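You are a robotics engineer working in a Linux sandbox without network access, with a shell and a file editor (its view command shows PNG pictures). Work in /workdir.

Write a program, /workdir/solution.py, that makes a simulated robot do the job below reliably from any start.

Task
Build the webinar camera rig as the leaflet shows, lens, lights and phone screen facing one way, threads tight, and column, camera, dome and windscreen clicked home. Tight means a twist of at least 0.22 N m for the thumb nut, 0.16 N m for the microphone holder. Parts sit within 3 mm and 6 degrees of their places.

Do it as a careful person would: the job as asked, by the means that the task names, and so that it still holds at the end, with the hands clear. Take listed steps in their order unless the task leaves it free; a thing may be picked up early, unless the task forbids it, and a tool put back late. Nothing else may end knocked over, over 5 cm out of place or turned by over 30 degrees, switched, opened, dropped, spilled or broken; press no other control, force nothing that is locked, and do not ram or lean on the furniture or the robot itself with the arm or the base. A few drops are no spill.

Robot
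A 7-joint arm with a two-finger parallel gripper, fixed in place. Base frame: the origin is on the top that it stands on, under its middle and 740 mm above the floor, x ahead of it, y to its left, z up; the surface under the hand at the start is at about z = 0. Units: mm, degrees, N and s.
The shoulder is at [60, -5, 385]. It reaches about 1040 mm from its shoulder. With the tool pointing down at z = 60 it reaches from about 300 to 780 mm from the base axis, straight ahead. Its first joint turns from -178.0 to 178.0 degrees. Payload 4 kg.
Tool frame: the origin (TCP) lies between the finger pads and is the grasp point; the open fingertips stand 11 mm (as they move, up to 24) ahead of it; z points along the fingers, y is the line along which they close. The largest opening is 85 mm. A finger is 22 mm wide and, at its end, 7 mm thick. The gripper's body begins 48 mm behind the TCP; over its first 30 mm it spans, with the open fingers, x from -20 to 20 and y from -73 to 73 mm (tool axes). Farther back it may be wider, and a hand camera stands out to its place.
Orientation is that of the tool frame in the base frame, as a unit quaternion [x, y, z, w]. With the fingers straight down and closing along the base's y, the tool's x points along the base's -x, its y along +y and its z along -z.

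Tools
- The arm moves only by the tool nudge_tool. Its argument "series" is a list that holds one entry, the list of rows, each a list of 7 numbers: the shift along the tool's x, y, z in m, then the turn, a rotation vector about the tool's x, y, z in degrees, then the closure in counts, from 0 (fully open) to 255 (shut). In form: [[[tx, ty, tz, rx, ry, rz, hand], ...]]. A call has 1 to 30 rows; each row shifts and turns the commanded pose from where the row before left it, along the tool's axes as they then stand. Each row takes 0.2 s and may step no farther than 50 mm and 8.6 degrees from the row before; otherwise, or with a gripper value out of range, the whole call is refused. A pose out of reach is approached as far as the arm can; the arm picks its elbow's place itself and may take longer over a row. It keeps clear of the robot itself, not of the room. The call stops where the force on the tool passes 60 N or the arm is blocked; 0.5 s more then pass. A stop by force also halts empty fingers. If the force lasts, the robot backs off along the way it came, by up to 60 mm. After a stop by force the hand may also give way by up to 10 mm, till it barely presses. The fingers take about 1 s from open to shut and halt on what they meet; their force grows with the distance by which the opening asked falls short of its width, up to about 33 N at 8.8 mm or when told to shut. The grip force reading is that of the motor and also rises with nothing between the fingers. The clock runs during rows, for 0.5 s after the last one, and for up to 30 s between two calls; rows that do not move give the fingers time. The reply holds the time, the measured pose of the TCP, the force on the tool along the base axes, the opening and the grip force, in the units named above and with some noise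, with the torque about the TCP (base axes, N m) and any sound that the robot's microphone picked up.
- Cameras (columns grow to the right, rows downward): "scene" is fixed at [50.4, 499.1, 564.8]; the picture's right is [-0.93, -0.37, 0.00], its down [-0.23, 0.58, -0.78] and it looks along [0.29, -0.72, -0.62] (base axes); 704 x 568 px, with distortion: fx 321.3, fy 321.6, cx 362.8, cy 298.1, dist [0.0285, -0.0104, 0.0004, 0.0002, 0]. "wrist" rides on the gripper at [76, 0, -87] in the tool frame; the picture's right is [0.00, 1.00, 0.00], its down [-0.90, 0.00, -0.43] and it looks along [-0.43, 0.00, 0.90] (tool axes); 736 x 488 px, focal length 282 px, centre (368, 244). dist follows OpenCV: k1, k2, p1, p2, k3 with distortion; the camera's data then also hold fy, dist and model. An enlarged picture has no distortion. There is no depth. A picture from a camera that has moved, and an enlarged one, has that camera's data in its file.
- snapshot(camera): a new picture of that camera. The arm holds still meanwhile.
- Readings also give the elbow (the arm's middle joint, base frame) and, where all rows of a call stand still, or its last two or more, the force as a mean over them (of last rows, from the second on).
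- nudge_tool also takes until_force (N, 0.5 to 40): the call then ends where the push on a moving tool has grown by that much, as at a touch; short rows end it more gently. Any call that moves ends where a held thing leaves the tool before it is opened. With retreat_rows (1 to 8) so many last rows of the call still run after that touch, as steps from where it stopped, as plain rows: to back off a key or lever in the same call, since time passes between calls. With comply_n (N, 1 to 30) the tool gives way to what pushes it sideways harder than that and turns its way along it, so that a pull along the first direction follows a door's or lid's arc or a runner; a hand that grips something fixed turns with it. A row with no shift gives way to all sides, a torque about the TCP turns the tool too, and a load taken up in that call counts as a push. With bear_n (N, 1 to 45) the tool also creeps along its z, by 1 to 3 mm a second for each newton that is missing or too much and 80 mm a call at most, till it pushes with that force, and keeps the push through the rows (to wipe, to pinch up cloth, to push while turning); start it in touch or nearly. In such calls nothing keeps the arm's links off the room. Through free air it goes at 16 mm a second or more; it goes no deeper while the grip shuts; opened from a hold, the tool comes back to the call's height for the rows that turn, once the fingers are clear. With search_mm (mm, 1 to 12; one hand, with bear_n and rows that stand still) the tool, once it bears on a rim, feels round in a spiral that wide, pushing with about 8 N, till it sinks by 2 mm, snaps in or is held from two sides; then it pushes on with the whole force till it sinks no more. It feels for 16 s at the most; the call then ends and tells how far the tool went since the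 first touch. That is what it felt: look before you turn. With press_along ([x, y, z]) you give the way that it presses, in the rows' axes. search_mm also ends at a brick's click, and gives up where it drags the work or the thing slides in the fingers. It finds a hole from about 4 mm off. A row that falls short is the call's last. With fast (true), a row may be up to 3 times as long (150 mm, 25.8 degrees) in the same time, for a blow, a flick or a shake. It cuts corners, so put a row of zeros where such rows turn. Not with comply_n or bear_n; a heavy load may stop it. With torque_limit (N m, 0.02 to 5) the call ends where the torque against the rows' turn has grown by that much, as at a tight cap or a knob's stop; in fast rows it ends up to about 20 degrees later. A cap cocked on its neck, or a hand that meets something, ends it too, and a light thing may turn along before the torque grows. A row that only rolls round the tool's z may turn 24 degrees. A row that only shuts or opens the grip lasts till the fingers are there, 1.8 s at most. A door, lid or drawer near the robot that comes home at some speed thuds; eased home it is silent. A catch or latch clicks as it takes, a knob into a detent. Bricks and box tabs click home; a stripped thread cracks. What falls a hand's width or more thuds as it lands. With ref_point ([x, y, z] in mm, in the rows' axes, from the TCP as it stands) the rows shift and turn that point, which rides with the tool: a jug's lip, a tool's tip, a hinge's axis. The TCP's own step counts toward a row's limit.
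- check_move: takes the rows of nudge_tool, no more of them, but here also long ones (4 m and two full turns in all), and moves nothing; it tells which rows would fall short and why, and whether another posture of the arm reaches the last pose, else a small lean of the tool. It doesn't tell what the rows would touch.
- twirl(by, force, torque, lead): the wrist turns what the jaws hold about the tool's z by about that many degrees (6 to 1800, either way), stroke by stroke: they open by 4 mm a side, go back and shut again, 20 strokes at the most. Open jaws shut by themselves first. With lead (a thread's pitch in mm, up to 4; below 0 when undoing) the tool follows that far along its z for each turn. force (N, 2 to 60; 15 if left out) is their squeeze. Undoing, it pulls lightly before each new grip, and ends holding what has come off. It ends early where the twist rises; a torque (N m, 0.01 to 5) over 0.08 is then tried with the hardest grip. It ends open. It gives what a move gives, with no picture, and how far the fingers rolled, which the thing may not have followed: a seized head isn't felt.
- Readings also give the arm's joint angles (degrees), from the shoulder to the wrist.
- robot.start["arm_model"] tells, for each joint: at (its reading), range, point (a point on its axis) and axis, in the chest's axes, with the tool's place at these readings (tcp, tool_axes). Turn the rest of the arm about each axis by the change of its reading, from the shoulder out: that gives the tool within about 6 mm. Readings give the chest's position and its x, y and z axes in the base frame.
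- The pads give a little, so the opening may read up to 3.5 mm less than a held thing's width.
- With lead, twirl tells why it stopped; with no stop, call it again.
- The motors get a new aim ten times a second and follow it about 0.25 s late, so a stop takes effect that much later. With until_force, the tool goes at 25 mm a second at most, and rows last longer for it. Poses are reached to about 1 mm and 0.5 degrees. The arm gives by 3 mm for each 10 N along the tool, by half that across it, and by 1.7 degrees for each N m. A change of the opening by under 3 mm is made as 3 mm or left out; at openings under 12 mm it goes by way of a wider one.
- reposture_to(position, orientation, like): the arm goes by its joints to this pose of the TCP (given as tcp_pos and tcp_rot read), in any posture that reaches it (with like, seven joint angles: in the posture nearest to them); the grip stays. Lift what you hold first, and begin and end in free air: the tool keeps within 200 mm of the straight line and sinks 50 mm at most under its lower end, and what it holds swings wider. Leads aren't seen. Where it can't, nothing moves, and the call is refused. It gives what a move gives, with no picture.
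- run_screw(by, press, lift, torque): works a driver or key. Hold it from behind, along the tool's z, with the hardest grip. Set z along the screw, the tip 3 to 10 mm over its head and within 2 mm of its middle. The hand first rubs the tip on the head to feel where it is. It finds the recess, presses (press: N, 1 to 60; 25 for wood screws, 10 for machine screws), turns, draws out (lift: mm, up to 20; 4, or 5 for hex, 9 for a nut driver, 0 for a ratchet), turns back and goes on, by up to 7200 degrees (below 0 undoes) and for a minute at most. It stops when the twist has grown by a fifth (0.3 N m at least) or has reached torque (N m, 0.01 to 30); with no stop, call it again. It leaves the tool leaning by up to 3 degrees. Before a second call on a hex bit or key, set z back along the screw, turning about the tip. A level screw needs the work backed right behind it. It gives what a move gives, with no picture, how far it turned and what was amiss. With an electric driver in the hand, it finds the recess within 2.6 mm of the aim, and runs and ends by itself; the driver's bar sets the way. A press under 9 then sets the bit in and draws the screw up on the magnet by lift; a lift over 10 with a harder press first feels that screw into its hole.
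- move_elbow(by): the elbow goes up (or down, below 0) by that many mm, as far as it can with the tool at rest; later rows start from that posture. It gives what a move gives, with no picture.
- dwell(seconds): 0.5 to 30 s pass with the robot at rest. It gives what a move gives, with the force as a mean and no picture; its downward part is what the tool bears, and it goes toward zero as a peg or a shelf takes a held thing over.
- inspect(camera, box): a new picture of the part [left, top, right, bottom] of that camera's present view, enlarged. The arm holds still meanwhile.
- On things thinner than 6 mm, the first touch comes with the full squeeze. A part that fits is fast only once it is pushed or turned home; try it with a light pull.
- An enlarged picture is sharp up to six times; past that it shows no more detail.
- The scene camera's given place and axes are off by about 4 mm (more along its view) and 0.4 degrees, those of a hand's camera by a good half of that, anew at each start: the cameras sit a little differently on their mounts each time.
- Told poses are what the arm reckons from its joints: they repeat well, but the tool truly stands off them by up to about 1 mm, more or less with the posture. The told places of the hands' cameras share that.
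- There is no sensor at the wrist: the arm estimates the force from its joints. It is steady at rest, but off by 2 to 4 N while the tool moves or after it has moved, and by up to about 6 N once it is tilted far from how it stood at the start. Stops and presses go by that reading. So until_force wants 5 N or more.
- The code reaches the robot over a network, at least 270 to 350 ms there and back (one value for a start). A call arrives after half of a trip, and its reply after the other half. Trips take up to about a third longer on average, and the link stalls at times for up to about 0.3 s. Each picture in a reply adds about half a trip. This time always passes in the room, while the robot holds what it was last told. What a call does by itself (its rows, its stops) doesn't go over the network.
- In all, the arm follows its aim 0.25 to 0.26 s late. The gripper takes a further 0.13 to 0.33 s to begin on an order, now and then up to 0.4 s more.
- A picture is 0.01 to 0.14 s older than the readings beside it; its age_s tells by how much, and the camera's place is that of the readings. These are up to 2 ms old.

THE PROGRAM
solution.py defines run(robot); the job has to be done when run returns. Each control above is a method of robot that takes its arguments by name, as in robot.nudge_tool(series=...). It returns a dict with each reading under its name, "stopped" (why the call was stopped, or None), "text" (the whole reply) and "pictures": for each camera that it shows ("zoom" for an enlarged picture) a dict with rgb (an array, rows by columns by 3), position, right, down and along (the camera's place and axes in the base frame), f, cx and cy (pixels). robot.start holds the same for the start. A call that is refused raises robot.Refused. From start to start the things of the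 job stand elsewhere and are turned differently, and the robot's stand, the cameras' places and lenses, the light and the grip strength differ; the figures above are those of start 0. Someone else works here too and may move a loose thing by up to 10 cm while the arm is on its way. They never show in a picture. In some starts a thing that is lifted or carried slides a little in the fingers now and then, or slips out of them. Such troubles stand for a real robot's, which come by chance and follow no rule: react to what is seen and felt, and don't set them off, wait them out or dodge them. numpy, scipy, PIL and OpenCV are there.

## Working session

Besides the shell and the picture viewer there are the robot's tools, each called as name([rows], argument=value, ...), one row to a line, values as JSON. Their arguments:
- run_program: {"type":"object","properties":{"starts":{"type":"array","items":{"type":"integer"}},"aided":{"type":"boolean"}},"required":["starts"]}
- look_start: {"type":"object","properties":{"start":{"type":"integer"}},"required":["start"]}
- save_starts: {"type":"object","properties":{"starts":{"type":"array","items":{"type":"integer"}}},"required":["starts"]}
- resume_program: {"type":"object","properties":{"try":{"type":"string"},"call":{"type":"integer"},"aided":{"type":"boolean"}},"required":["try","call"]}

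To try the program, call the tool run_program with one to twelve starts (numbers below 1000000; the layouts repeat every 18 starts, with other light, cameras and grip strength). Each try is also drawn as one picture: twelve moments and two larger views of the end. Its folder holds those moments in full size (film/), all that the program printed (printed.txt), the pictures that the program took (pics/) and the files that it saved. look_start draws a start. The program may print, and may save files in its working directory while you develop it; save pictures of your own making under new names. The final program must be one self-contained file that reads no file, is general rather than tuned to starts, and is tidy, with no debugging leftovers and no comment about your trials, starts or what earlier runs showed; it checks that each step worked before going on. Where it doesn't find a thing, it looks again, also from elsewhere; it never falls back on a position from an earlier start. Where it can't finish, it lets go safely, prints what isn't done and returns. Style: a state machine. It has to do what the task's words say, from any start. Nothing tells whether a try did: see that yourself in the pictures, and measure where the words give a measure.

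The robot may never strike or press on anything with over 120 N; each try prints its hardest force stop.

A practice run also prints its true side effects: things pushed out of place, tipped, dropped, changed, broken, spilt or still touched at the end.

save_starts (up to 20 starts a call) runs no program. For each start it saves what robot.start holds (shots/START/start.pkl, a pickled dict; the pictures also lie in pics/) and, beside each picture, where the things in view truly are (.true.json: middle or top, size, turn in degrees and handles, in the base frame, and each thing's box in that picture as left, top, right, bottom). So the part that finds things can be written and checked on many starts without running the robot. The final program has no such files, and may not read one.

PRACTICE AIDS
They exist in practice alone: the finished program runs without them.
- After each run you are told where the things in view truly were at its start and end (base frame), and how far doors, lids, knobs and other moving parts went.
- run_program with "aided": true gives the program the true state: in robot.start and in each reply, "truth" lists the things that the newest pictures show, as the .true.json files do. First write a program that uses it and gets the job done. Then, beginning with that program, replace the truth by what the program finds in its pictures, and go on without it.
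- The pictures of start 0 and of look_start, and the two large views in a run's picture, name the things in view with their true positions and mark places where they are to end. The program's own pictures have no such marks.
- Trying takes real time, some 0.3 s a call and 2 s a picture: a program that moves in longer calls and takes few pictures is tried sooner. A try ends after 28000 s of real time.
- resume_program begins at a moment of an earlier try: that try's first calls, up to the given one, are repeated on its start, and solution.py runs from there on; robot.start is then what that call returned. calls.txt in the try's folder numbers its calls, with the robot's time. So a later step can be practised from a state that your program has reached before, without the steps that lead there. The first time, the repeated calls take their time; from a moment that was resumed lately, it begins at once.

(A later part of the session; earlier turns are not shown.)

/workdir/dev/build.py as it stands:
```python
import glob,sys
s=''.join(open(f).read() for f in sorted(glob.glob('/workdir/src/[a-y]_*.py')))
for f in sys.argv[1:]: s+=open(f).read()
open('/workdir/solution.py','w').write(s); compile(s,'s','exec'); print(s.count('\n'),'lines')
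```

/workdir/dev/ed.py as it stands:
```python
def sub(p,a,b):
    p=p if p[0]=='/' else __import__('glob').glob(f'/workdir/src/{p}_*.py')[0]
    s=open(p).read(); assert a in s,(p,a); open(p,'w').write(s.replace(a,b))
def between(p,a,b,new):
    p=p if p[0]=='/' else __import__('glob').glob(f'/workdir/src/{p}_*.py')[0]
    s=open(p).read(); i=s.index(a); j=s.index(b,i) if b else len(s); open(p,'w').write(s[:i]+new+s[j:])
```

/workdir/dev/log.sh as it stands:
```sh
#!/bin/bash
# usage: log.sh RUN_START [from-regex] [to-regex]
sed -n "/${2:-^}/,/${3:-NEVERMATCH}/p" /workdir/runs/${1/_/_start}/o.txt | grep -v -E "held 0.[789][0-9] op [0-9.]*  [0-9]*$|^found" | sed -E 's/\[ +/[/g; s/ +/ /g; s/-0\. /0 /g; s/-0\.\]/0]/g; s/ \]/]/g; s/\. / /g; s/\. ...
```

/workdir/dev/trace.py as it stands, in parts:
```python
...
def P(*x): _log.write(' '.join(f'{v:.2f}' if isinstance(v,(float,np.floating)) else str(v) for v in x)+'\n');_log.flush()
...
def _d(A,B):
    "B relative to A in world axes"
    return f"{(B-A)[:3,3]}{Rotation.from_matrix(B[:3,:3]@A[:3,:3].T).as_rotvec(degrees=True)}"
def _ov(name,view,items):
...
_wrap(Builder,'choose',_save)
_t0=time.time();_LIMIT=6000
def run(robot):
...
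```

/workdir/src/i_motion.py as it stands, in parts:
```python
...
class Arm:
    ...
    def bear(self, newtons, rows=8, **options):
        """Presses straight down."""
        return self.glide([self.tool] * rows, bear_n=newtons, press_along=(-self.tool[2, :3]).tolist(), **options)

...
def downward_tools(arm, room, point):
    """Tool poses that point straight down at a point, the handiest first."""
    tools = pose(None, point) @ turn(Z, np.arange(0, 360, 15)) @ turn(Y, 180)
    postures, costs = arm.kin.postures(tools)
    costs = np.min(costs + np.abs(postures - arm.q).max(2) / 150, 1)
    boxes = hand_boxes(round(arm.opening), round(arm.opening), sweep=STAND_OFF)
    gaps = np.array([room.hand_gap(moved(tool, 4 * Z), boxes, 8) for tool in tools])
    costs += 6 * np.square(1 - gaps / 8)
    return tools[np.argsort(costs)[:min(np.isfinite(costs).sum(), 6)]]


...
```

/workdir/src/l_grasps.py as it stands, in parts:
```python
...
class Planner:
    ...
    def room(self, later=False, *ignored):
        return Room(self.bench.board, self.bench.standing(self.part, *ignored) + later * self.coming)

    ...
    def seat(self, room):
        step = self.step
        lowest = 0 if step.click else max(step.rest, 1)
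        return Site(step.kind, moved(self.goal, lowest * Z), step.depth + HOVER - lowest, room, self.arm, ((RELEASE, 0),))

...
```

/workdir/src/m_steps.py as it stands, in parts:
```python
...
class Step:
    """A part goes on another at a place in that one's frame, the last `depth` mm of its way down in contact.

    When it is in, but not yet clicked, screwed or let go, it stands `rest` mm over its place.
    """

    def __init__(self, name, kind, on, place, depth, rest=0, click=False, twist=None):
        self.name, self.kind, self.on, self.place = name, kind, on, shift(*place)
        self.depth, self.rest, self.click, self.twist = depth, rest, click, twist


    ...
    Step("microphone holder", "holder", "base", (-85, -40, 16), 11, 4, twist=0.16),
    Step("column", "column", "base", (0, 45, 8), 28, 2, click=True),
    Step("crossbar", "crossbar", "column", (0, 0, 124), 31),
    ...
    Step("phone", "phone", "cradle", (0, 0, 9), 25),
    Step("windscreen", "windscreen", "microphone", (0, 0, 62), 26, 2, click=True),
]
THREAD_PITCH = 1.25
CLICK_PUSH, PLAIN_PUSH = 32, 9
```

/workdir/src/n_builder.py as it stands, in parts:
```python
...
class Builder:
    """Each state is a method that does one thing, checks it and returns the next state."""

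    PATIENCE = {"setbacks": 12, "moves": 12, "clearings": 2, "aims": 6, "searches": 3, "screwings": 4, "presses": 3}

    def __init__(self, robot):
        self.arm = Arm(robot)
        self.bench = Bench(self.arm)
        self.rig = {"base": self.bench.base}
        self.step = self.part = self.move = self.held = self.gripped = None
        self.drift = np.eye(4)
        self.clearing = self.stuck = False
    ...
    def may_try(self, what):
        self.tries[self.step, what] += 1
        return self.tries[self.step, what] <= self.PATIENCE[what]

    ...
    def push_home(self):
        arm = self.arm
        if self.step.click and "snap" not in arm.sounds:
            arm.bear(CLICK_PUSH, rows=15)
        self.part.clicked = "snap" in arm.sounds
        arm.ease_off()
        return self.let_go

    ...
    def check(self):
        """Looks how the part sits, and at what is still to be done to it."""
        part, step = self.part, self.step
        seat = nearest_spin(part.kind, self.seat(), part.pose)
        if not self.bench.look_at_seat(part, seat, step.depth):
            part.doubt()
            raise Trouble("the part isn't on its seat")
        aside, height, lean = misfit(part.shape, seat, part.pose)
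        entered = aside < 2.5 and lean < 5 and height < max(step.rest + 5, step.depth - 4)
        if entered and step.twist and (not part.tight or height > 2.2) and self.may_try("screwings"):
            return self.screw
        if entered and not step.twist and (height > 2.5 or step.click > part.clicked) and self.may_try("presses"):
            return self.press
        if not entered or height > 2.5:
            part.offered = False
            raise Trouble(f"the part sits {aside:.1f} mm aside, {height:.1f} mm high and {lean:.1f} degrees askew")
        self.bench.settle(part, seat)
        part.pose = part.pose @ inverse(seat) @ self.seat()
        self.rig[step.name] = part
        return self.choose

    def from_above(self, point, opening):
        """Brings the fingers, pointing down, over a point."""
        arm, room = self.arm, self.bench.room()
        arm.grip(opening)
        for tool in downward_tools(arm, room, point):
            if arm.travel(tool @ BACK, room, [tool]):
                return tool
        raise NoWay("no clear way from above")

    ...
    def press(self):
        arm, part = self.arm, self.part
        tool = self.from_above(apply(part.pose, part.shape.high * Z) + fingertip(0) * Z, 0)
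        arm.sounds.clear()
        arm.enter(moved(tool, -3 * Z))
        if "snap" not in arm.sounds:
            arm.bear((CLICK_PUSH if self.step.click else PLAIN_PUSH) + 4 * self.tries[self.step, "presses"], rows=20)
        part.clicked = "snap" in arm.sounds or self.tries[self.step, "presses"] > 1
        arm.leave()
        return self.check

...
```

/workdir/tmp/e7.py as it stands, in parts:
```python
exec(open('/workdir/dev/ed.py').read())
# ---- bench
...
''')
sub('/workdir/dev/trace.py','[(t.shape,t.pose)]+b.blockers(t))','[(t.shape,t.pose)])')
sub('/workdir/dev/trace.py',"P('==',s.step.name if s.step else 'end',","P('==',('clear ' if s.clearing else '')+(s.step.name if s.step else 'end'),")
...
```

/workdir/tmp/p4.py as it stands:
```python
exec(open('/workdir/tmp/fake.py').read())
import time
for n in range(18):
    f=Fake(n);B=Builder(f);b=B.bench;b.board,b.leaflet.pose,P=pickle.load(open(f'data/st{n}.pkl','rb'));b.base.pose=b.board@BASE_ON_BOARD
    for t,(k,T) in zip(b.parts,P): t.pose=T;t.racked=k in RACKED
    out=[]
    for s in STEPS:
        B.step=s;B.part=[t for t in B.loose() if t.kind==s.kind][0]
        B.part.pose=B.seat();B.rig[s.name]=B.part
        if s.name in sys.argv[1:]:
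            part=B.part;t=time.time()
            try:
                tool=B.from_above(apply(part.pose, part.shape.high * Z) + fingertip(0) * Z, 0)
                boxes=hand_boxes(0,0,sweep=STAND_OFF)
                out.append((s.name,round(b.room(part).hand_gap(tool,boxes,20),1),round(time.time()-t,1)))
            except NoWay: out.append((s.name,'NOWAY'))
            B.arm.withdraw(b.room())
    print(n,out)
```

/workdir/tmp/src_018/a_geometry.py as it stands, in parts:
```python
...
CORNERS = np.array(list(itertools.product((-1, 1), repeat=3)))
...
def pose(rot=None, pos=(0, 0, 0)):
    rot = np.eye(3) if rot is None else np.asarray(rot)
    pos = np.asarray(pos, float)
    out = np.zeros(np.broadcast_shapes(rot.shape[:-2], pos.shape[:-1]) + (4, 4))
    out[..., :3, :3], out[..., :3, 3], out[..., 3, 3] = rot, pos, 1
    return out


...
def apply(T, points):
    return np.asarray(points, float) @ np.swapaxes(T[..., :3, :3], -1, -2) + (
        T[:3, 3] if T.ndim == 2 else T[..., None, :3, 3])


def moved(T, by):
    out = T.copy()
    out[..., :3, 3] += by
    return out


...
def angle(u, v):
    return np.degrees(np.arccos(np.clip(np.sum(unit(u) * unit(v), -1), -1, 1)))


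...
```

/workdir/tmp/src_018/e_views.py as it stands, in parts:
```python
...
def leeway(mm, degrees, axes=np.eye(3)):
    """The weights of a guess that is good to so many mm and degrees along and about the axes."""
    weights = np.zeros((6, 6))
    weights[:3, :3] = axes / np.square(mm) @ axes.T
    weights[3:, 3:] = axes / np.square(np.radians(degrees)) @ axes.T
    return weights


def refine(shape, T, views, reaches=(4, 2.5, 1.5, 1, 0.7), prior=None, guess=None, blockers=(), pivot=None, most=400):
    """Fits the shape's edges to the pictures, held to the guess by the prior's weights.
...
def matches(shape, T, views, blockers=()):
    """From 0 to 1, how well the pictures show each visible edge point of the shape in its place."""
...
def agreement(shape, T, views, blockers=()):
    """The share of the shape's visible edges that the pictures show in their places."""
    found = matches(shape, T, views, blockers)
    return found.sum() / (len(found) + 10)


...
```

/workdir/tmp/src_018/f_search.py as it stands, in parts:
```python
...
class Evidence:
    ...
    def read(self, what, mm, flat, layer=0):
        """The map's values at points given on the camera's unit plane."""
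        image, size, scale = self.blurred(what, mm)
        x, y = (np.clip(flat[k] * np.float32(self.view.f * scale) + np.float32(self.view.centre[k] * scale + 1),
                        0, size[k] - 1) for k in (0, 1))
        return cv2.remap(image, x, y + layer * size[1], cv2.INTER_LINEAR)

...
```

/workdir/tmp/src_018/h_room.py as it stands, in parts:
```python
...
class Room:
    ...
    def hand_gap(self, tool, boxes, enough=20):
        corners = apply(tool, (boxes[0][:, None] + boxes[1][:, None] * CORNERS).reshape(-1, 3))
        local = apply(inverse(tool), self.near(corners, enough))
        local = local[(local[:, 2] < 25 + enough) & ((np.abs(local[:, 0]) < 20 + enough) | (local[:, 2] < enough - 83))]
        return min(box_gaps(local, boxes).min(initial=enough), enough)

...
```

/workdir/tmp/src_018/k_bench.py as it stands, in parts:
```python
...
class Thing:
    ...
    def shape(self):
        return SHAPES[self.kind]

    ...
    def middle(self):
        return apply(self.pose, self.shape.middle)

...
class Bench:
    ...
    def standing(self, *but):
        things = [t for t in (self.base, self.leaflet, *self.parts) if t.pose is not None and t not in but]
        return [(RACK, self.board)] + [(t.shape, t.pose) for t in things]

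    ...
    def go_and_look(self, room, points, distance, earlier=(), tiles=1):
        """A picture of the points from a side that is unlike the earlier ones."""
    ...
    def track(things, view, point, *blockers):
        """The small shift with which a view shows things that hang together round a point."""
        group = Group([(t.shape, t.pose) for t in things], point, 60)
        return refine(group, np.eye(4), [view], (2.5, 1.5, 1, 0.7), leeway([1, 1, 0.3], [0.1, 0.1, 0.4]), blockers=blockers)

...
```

View /workdir/tmp/a.jpg

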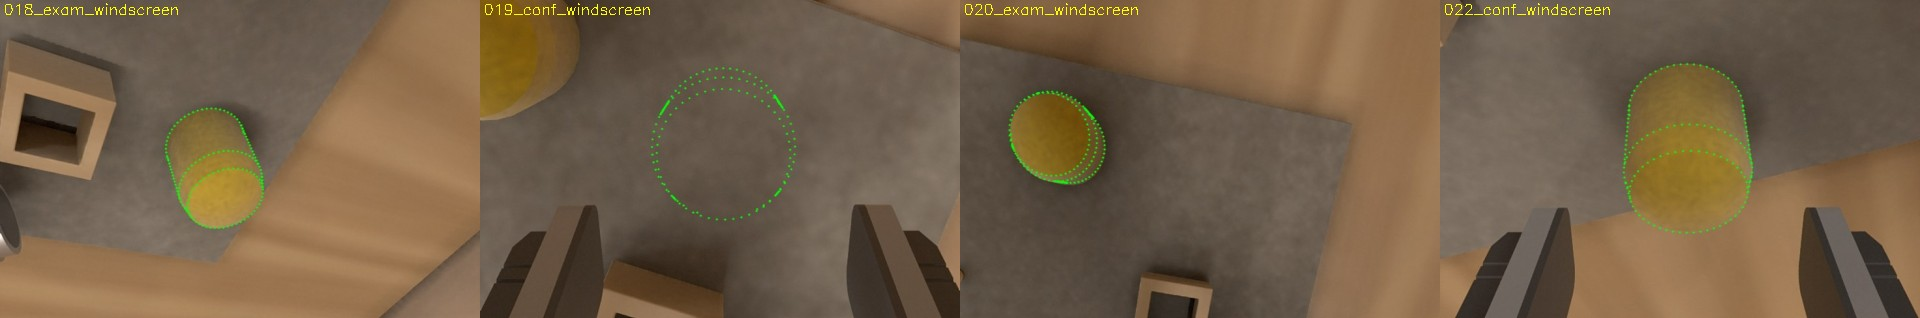

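```bash
cd /workdir; cat > /tmp/e1.py <<'EOF'
exec(open('/workdir/dev/ed.py').read())
sub('m','''    When it is in, but not yet clicked, screwed or let go, it stands `rest` mm over its place.
''','''    When it is in, but not yet clicked, screwed or let go, it stands `rest` mm over its place.
    `click` is the push in N that clicks it home, `twist` the torque in N m that makes it tight.
''')
sub('m','click=False','click=0')
sub('m','26, 2, click=True','26, 2, click=12')
sub('m','click=True','click=32')
sub('m','CLICK_PUSH, PLAIN_PUSH = 32, 9','PLAIN_PUSH = 9')
sub('n','arm.bear(CLICK_PUSH, rows=15)','arm.bear(self.step.click, rows=15)')
sub('n','(CLICK_PUSH if self.step.click else PLAIN_PUSH)','(self.step.click or PLAIN_PUSH)')
sub('n','step.click > part.clicked','(step.click and not part.clicked)')
sub('n','''        for tool in downward_tools(arm, room, point):''','''        for tool in downward_tools(arm, self.bench.room(self.part), point):''')
sub('i','''room.hand_gap(moved(tool, 4 * Z), boxes, 8) for tool in tools])
    costs += 6 * np.square(1 - gaps / 8)''','''room.hand_gap(tool, boxes, 10) for tool in tools])
    costs += 8 * np.square(1 - gaps / 10)''')
sub('n','''        if not entered or height > 2.5:
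''','''        sways = part.shape.middle[2] * np.radians(angle(seat[:3, 2], part.pose[:3, 2])) > 2
        if not entered or height > 2.5 or (sways and not step.click and self.may_try("rightings")):
''')
sub('n','''"screwings": 4, "presses": 3}''','''"screwings": 4, "presses": 3,
                "rightings": 3}''')
sub('/workdir/dev/trace.py','''_t0=time.time()''','''_fin=Builder.finish
def finish(s):
    if s.step is None and len(s.rig)>1:
        b=s.bench;pts=apply(b.base.pose,CORNERS*(150,70,100)+(0,0,115));views=[]
        for _ in range(3): views.append(b.go_and_look(b.room(),pts,420,views,tiles=4))
        D=b.track(s.rig.values(),views[0],pts.mean(0))
        for n,t in s.rig.items():
            o=b.standing(t);T=refine(t.shape,t.pose,views,(3,2,1,.7),leeway(1.5,3),blockers=o)
            P('  review',n,agreement(t.shape,T,views,o),len(matches(t.shape,T,views,o)),_d(t.pose,T))
        P([_ov('review_all',v,[(t.shape,t.pose) for t in s.rig.values()]) for v in views])
    return _fin(s)
Builder.finish=finish
_t0=time.time()''')
EOF
python3 /tmp/e1.py; OMP_NUM_THREADS=1 timeout 550 python3 tmp/p4.py windscreen | tr '\n' ' ' | sed 's/np.float64//g; s/.windscreen., //g'; grep -h "seat True" runs/018_start*/o.txt | sed -E 's/.*\]\[ *([-0-9.]+) +([-0-9.]+).*/\1 \2/' | awk '{print sqrt($1*$1+$2*$2)}' | sort -n | tail -12 | tr '\n' ' '; python3 dev/build.py dev/trace.py; rm -rf tmp/src_023; cp -r src tmp/src_023
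```

```text
0 [((11.8), 0.1)] 1 [((10.4), 0.1)] 2 [((10.0), 0.1)] 3 [((10.4), 0.1)] 4 [((11.9), 0.0)] 5 [((10.4), 0.1)] 6 [((10.3), 0.1)] 7 [((11.6), 0.1)] 8 [((12.0), 0.1)] 9 [((10.2), 0.1)] 10 [((10.4), 0.1)] 11 [((10.2), 0.1)] 12 [((10.5), 0.1)] 13 [((10.3), 0.1)] 14 [((10.5), 0.1)] 15 [((10.5), 0.1)] 16 [((10.1), 0.1)] 17 [((10.2), 0.1)] 0.728011 0.761577 0.848528 0.860233 0.921954 0.921954 0.948683 1.64012 2.19317 2.69072 3.30151 3.60555 2879 lines
```

run_program(starts=[48,49,50,51,52,53])

```text
start 48: the program ran to its end; ended at 1769 s after 855 calls; force stops 0; side effects: none; picture: runs/023_start48/film.png
truly, at the start (base frame, mm): crossbar middle [507.0, 310.0, 29.0], turned 90.0 degrees; thick washer middle [510.0, 120.0, 19.0], turned 90.0 degrees; video light middle [388.0, 531.0, 31.0], turned -7.0 degrees; diffuser middle [515.0, 520.0, 41.0], turned 90.0 degrees; video light middle [373.0, 618.0, 20.0], turned 0.0 degrees; diffuser middle [515.0, 630.0, 41.0], turned 90.0 degrees; pencil microphone middle [532.0, -71.0, 52.0], turned -114.0 degrees; phone cradle middle [328.0, 526.0, 25.0], turned 90.0 degrees; pink phone middle [310.0, 630.0, 75.0], turned 90.0 degrees; square column middle [284.0, 63.0, 23.0], turned -19.0 degrees; thumb nut middle [461.0, -19.0, 17.0], turned -169.0 degrees; small camera middle [418.0, 100.0, 37.0], turned 90.0 degrees; signal dome middle [334.0, -122.0, 9.0], turned -83.0 degrees; microphone holder middle [441.0, 36.0, 28.0], turned -164.0 degrees; foam windscreen middle [476.0, -99.0, 29.0], turned -166.0 degrees; rig base middle [350.0, 310.0, 26.0], turned 90.0 degrees
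truly, at the end (base frame, mm): crossbar middle [335.0, 311.0, 149.0], turned 90.0 degrees; video light middle [306.0, 195.0, 178.0], turned 90.0 degrees; diffuser middle [311.0, 196.0, 197.0], turned 90.0 degrees; video light middle [304.0, 426.0, 178.0], turned 90.0 degrees; diffuser middle [310.0, 425.0, 197.0], turned -90.0 degrees; pencil microphone middle [391.0, 225.0, 84.0], turned 136.0 degrees; phone cradle middle [390.0, 390.0, 32.0], turned 90.0 degrees; pink phone middle [390.0, 390.0, 91.0], turned 90.0 degrees; square column middle [305.0, 310.0, 90.0], turned 0.0 degrees; thumb nut middle [305.0, 310.0, 164.0], turned -10.0 degrees; small camera middle [370.0, 311.0, 169.0], turned 91.0 degrees; signal dome middle [363.0, 311.0, 202.0], turned 52.0 degrees; microphone holder middle [390.0, 225.0, 44.0], turned -17.0 degrees; foam windscreen middle [523.0, 87.0, 29.0], turned -176.0 degrees; rig base middle [350.0, 310.0, 26.0], turned 90.0 degrees; rig parts board middle [395.0, 310.0, 15.0], turned 90.0 degrees
phone: the part sits 2.3 mm aside, 0.9 mm high and 2.5 degrees askew
windscreen: no clear way with the part
windscreen: no clear way with the part
windscreen: no clear way with the part
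windscreen: no clear way with the part
windscreen: no clear way with the part
windscreen: no clear way with the part
windscreen: no clear way with the part
windscreen: no clear way with the part
windscreen: no clear way with the part
windscreen: no clear way with the part
windscreen: no clear way with the part
windscreen: no clear way with the part
Not done: windscreen

start 49: the program ran to its end; ended at 1722 s after 810 calls; force stops 0; side effects: none; picture: runs/023_start49/film.png
truly, at the start (base frame, mm): crossbar middle [390.0, 507.0, 29.0], turned 180.0 degrees; thick washer middle [580.0, 510.0, 19.0], turned 180.0 degrees; video light middle [-31.0, 471.0, 19.0], turned -152.0 degrees; diffuser middle [180.0, 515.0, 41.0], turned 180.0 degrees; video light middle [136.0, 371.0, 20.0], turned -13.0 degrees; diffuser middle [70.0, 515.0, 41.0], turned 180.0 degrees; pencil microphone middle [594.0, 470.0, 52.0], turned -178.0 degrees; phone cradle middle [180.0, 310.0, 25.0], turned 180.0 degrees; pink phone middle [70.0, 310.0, 75.0], turned 180.0 degrees; square column middle [613.0, 235.0, 23.0], turned 3.0 degrees; thumb nut middle [811.0, 455.0, 10.0], turned -177.0 degrees; small camera middle [669.0, 521.0, 36.0], turned 6.0 degrees; signal dome middle [641.0, 289.0, 17.0], turned 122.0 degrees; microphone holder middle [727.0, 376.0, 28.0], turned -67.0 degrees; foam windscreen middle [598.0, 575.0, 25.0], turned -12.0 degrees; rig base middle [390.0, 350.0, 26.0], turned 180.0 degrees
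truly, at the end (base frame, mm): crossbar middle [389.0, 335.0, 149.0], turned -178.0 degrees; thick washer middle [390.0, 304.0, 153.0], turned 119.0 degrees; video light middle [275.0, 299.0, 178.0], turned -178.0 degrees; diffuser middle [505.0, 314.0, 197.0], turned 2.0 degrees; video light middle [505.0, 309.0, 178.0], turned -177.0 degrees; diffuser middle [275.0, 304.0, 197.0], turned 2.0 degrees; pencil microphone middle [477.0, 389.0, 84.0], turned 89.0 degrees; phone cradle middle [312.0, 391.0, 32.0], turned 180.0 degrees; pink phone middle [312.0, 391.0, 91.0], turned 179.0 degrees; square column middle [391.0, 305.0, 90.0], turned 90.0 degrees; thumb nut middle [391.0, 305.0, 164.0], turned 123.0 degrees; small camera middle [388.0, 370.0, 169.0], turned -177.0 degrees; signal dome middle [388.0, 363.0, 202.0], turned -163.0 degrees; microphone holder middle [476.0, 389.0, 44.0], turned -70.0 degrees; foam windscreen middle [286.0, 514.0, 29.0], turned 169.0 degrees; rig base middle [391.0, 350.0, 26.0], turned 180.0 degrees
windscreen: no clear way with the part
windscreen: no clear way with the part
windscreen: no clear way with the part
windscreen: no clear way with the part
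windscreen: no clear way with the part
windscreen: no clear way with the part
windscreen: no clear way with the part
windscreen: no clear way with the part
windscreen: no clear way with the part
windscreen: no clear way with the part
windscreen: no clear way with the part
windscreen: no clear way with the part
Not done: windscreen

start 50: the program ran to its end; ended at 1784 s after 863 calls; force stops 0; side effects: none; picture: runs/023_start50/film.png
truly, at the start (base frame, mm): crossbar middle [340.0, 457.0, 29.0], turned 180.0 degrees; thick washer middle [530.0, 460.0, 19.0], turned 180.0 degrees; video light middle [103.0, 391.0, 33.0], turned 155.0 degrees; diffuser middle [130.0, 465.0, 41.0], turned 180.0 degrees; video light middle [-27.0, 318.0, 20.0], turned 34.0 degrees; diffuser middle [20.0, 465.0, 41.0], turned 180.0 degrees; pencil microphone middle [683.0, 235.0, 52.0], turned -18.0 degrees; phone cradle middle [130.0, 260.0, 25.0], turned 180.0 degrees; pink phone middle [20.0, 260.0, 75.0], turned 180.0 degrees; square column middle [649.0, 376.0, 23.0], turned -8.0 degrees; thumb nut middle [587.0, 264.0, 17.0], turned 149.0 degrees; small camera middle [688.0, 492.0, 36.0], turned 103.0 degrees; signal dome middle [745.0, 427.0, 17.0], turned -149.0 degrees; microphone holder middle [600.0, 189.0, 28.0], turned 16.0 degrees; foam windscreen middle [768.0, 262.0, 24.0], turned -21.0 degrees; rig base middle [340.0, 300.0, 26.0], turned 180.0 degrees
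truly, at the end (base frame, mm): crossbar middle [340.0, 285.0, 149.0], turned 180.0 degrees; thick washer middle [340.0, 256.0, 153.0], turned -23.0 degrees; video light middle [455.0, 255.0, 178.0], turned -180.0 degrees; diffuser middle [456.0, 260.0, 197.0], turned 0.0 degrees; video light middle [225.0, 255.0, 178.0], turned 179.0 degrees; diffuser middle [225.0, 260.0, 197.0], turned 179.0 degrees; pencil microphone middle [426.0, 341.0, 84.0], turned -116.0 degrees; phone cradle middle [260.0, 340.0, 32.0], turned -180.0 degrees; pink phone middle [260.0, 340.0, 91.0], turned -180.0 degrees; thumb nut middle [340.0, 255.0, 164.0], turned -166.0 degrees; small camera middle [340.0, 321.0, 169.0], turned 179.0 degrees; signal dome middle [340.0, 313.0, 202.0], turned -83.0 degrees; microphone holder middle [425.0, 340.0, 44.0], turned 75.0 degrees; foam windscreen middle [396.0, 480.0, 29.0], turned 66.0 degrees; rig base middle [340.0, 300.0, 26.0], turned 180.0 degrees; rig parts board middle [340.0, 345.0, 15.0], turned 180.0 degrees
dome: the part has left the fingers
dome: the part has slipped out
right light: no clear way with the part
windscreen: no clear way with the part
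windscreen: no clear way with the part
windscreen: no clear way with the part
windscreen: no clear way with the part
windscreen: no clear way with the part
windscreen: no clear way with the part
windscreen: no clear way with the part
windscreen: no clear way with the part
windscreen: no clear way with the part
windscreen: no clear way with the part
windscreen: no clear way with the part
windscreen: no clear way with the part
Not done: windscreen

start 51: the program ran to its end; ended at 2096 s after 908 calls; force stops 0; side effects: none; picture: runs/023_start51/film.png
truly, at the start (base frame, mm): crossbar middle [390.0, 507.0, 29.0], turned 180.0 degrees; thick washer middle [580.0, 510.0, 19.0], turned 180.0 degrees; video light middle [173.0, 456.0, 33.0], turned 111.0 degrees; diffuser middle [180.0, 515.0, 41.0], turned 180.0 degrees; video light middle [86.0, 367.0, 20.0], turned -80.0 degrees; diffuser middle [70.0, 515.0, 41.0], turned 180.0 degrees; pencil microphone middle [814.0, 424.0, 44.0], turned -121.0 degrees; phone cradle middle [200.0, 597.0, 12.0], turned 172.0 degrees; pink phone middle [70.0, 310.0, 75.0], turned 180.0 degrees; square column middle [565.0, 334.0, 23.0], turned 81.0 degrees; thumb nut middle [578.0, 255.0, 17.0], turned 87.0 degrees; small camera middle [770.0, 333.0, 36.0], turned -21.0 degrees; signal dome middle [597.0, 437.0, 17.0], turned 179.0 degrees; microphone holder middle [668.0, 375.0, 28.0], turned -35.0 degrees; foam windscreen middle [837.0, 537.0, 18.0], turned -92.0 degrees; rig leaflet middle [391.0, 78.0, 133.0], turned -172.0 degrees
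truly, at the end (base frame, mm): crossbar middle [390.0, 335.0, 149.0], turned -180.0 degrees; thick washer middle [391.0, 306.0, 153.0], turned 15.0 degrees; video light middle [505.0, 306.0, 178.0], turned 180.0 degrees; diffuser middle [505.0, 311.0, 197.0], turned 0.0 degrees; video light middle [275.0, 304.0, 178.0], turned -179.0 degrees; diffuser middle [275.0, 309.0, 197.0], turned 1.0 degrees; pencil microphone middle [475.0, 390.0, 84.0], turned 133.0 degrees; phone cradle middle [311.0, 390.0, 32.0], turned -180.0 degrees; pink phone middle [261.0, 476.0, 75.0], turned -148.0 degrees; square column middle [390.0, 305.0, 90.0], turned 180.0 degrees; thumb nut middle [390.0, 305.0, 164.0], turned 156.0 degrees; small camera middle [390.0, 370.0, 169.0], turned -180.0 degrees; signal dome middle [390.0, 363.0, 202.0], turned 164.0 degrees; microphone holder middle [475.0, 390.0, 44.0], turned -68.0 degrees; foam windscreen middle [837.0, 537.0, 18.0], turned -92.0 degrees; rig leaflet middle [391.0, 78.0, 133.0], turned -172.0 degrees
cradle: no clear way with the part
phone: the part doesn't go in
phone: the part doesn't go in
phone: the part doesn't go in
phone: no place to put the part down
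phone: the part isn't to be seen
phone: the part doesn't go in
phone: the part doesn't go in
Not done: phone, windscreen

start 52: the program ran to its end; ended at 2030 s after 866 calls; force stops 0; side effects: none; picture: runs/023_start52/film.png
truly, at the start (base frame, mm): crossbar middle [390.0, 457.0, 29.0], turned 180.0 degrees; thick washer middle [580.0, 460.0, 19.0], turned 180.0 degrees; video light middle [165.0, 329.0, 42.0], turned 55.0 degrees; diffuser middle [180.0, 465.0, 41.0], turned 180.0 degrees; video light middle [151.0, 409.0, 20.0], turned 177.0 degrees; diffuser middle [70.0, 465.0, 41.0], turned 180.0 degrees; pencil microphone middle [486.0, 181.0, 52.0], turned 28.0 degrees; phone cradle middle [180.0, 260.0, 25.0], turned 180.0 degrees; pink phone middle [70.0, 260.0, 75.0], turned 180.0 degrees; square column middle [716.0, 178.0, 18.0], turned 138.0 degrees; thumb nut middle [749.0, 231.0, 17.0], turned 137.0 degrees; small camera middle [647.0, 403.0, 36.0], turned -113.0 degrees; signal dome middle [526.0, 186.0, 17.0], turned 172.0 degrees; microphone holder middle [736.0, 485.0, 28.0], turned 89.0 degrees; foam windscreen middle [753.0, 326.0, 29.0], turned -5.0 degrees; rig leaflet middle [368.0, 51.0, 133.0], turned -179.0 degrees
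truly, at the end (base frame, mm): crossbar middle [390.0, 285.0, 149.0], turned 180.0 degrees; thick washer middle [391.0, 255.0, 153.0], turned -135.0 degrees; video light middle [504.0, 254.0, 178.0], turned 179.0 degrees; diffuser middle [504.0, 258.0, 197.0], turned -1.0 degrees; video light middle [275.0, 255.0, 178.0], turned -179.0 degrees; diffuser middle [275.0, 260.0, 197.0], turned -179.0 degrees; pencil microphone middle [476.0, 339.0, 84.0], turned 79.0 degrees; phone cradle middle [310.0, 340.0, 32.0], turned 180.0 degrees; pink phone middle [309.0, 340.0, 91.0], turned 180.0 degrees; square column middle [390.0, 255.0, 90.0], turned 89.0 degrees; thumb nut middle [390.0, 255.0, 164.0], turned 114.0 degrees; small camera middle [390.0, 321.0, 169.0], turned 180.0 degrees; signal dome middle [390.0, 313.0, 202.0], turned 109.0 degrees; microphone holder middle [475.0, 340.0, 44.0], turned 126.0 degrees; foam windscreen middle [446.0, 480.0, 29.0], turned 64.0 degrees; rig leaflet middle [368.0, 51.0, 133.0], turned -179.0 degrees
column: the part has left the fingers
column: the part has slipped out
windscreen: no clear way with the part
windscreen: no clear way with the part
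windscreen: no clear way with the part
windscreen: no clear way with the part
windscreen: no clear way with the part
windscreen: no clear way with the part
windscreen: no clear way with the part
windscreen: no clear way with the part
windscreen: no clear way with the part
windscreen: no clear way with the part
windscreen: no clear way with the part
windscreen: no clear way with the part
Not done: windscreen

start 53: the program ran to its end; ended at 1744 s after 820 calls; force stops 0; side effects: none; picture: runs/023_start53/film.png
truly, at the start (base frame, mm): crossbar middle [340.0, 457.0, 29.0], turned 180.0 degrees; thick washer middle [530.0, 460.0, 19.0], turned 180.0 degrees; video light middle [132.0, 307.0, 20.0], turned 151.0 degrees; diffuser middle [130.0, 465.0, 41.0], turned 180.0 degrees; video light middle [-70.0, 417.0, 20.0], turned -49.0 degrees; diffuser middle [20.0, 465.0, 41.0], turned 180.0 degrees; pencil microphone middle [642.0, 136.0, 11.0], turned 0.0 degrees; phone cradle middle [130.0, 260.0, 25.0], turned 180.0 degrees; pink phone middle [20.0, 260.0, 75.0], turned 180.0 degrees; square column middle [727.0, 502.0, 21.0], turned 0.0 degrees; thumb nut middle [600.0, 506.0, 17.0], turned -49.0 degrees; small camera middle [546.0, 318.0, 36.0], turned 2.0 degrees; signal dome middle [563.0, 217.0, 17.0], turned 144.0 degrees; microphone holder middle [609.0, 359.0, 28.0], turned 4.0 degrees; foam windscreen middle [650.0, 290.0, 29.0], turned -83.0 degrees; rig leaflet middle [375.0, 40.0, 133.0], turned -177.0 degrees
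truly, at the end (base frame, mm): crossbar middle [341.0, 285.0, 149.0], turned 179.0 degrees; video light middle [455.0, 253.0, 178.0], turned 179.0 degrees; diffuser middle [456.0, 257.0, 197.0], turned -1.0 degrees; video light middle [225.0, 257.0, 178.0], turned 179.0 degrees; diffuser middle [225.0, 262.0, 197.0], turned 179.0 degrees; pencil microphone middle [425.0, 340.0, 84.0], turned 7.0 degrees; phone cradle middle [260.0, 341.0, 32.0], turned 180.0 degrees; pink phone middle [260.0, 342.0, 91.0], turned 180.0 degrees; square column middle [340.0, 255.0, 90.0], turned 90.0 degrees; thumb nut middle [340.0, 255.0, 164.0], turned 52.0 degrees; small camera middle [342.0, 321.0, 169.0], turned 179.0 degrees; signal dome middle [342.0, 313.0, 202.0], turned 155.0 degrees; microphone holder middle [425.0, 340.0, 44.0], turned 49.0 degrees; foam windscreen middle [245.0, 472.0, 29.0], turned -62.0 degrees; rig leaflet middle [375.0, 40.0, 133.0], turned -177.0 degrees
camera: the part has left the fingers
camera: the part has slipped out
windscreen: no clear way with the part
windscreen: no clear way with the part
windscreen: no clear way with the part
windscreen: no clear way with the part
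windscreen: no clear way with the part
windscreen: no clear way with the part
windscreen: no clear way with the part
windscreen: no clear way with the part
windscreen: no clear way with the part
windscreen: no clear way with the part
windscreen: no clear way with the part
windscreen: no clear way with the part
Not done: windscreen
```

```bash
cd /workdir; ls; wc -l src/*; W=200 dev/log.sh 023_49 "== windscreen" | head -30
```

```text
data
dev
pics
runs
shots
solution.py
src
start0
tmp
   100 src/a_geometry.py
   266 src/b_solids.py
    63 src/c_parts.py
    52 src/d_hand.py
   307 src/e_views.py
   180 src/f_search.py
    96 src/g_arm.py
    73 src/h_room.py
   358 src/i_motion.py
   177 src/j_finding.py
   254 src/k_bench.py
   409 src/l_grasps.py
    35 src/m_steps.py
   397 src/n_builder.py
  2767 total
== windscreen call 531 base [0 0 0][0 0 0] t 1247.70 cpu 239 real 2465
 examine windscreen 0.87 [-208 -180 25] tilt 17 [-0.2 0 0.4][0.2 -1.2 -5.5] [117 118]
 plan final 6.16 tilt 17>30 w 36.0 slack 7.0 at [12.7 0 30.8] cpu 244
 confirm True 0.87 [-0.1 0 -0.2][0 -0.2 0.9] 119
 held 0.75 op 16.80 [0.8 -0.1 0.4][0 0.2 0] 120
!! windscreen: no clear way with the part
 examine windscreen 0.76 [105 -120 28] tilt 1 [-0.5 -0.5 -0.3][-0.7 0.2 -4.2] [123 124]
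 plan final 1.58 tilt 15>15 w 36.0 slack 7.0 at [-1.7 0 29.1] cpu 250
 confirm True 0.87 [0 0.3 0.8][0.3 -0.2 -0.2] 125
 held 0.66 op 16.40 126
!! windscreen: no clear way with the part
 held 0.65 op 16.40 127
 held 0.64 op 16.40 128
 #574 [5] t=1324 h=0.5 F=[-0.6 -0.2 -2.5] row 8: TOUCH 
 examine windscreen 0.79 [104 -120 29] tilt 1 [-0.2 -0.4 -0.6][-0.6 0.3 -22.2] [129 130]
 plan final 1.57 tilt 15>15 w 36.0 slack 7.0 at [1.7 0 29.1] cpu 256
 confirm True 0.87 [0.1 0.2 0.2][0.4 -0.1 0.8] 131
 held 0.61 op 16.40 132
!! windscreen: no clear way with the part
 held 0.61 op 16.40 133
 held 0.62 op 16.40 134
 #597 [5] t=1360 h=0.6 F=[0.1 -1.3 -1.2] row 8: TOUCH 
 examine windscreen 0.82 [104 -120 29] tilt 0 [0.3 0.4 -0.6][-0.2 -0.6 139.1] [135 136]
 plan final 1.71 tilt 0>0 w 36.0 slack 7.0 at [1.9 0 27.8] cpu 263
 confirm True 0.90 [-0.3 -0.4 0.4][-0.4 0.4 -0.8] 137
 held 0.62 op 16.40 138
!! windscreen: no clear way with the part
 held 0.62 op 15.90 139
 held 0.63 op 16.40 140
 #620 [5] t=1400 h=0.7 F=[-0.2 -0.9 -0.7] row 8: TOUCH 
```

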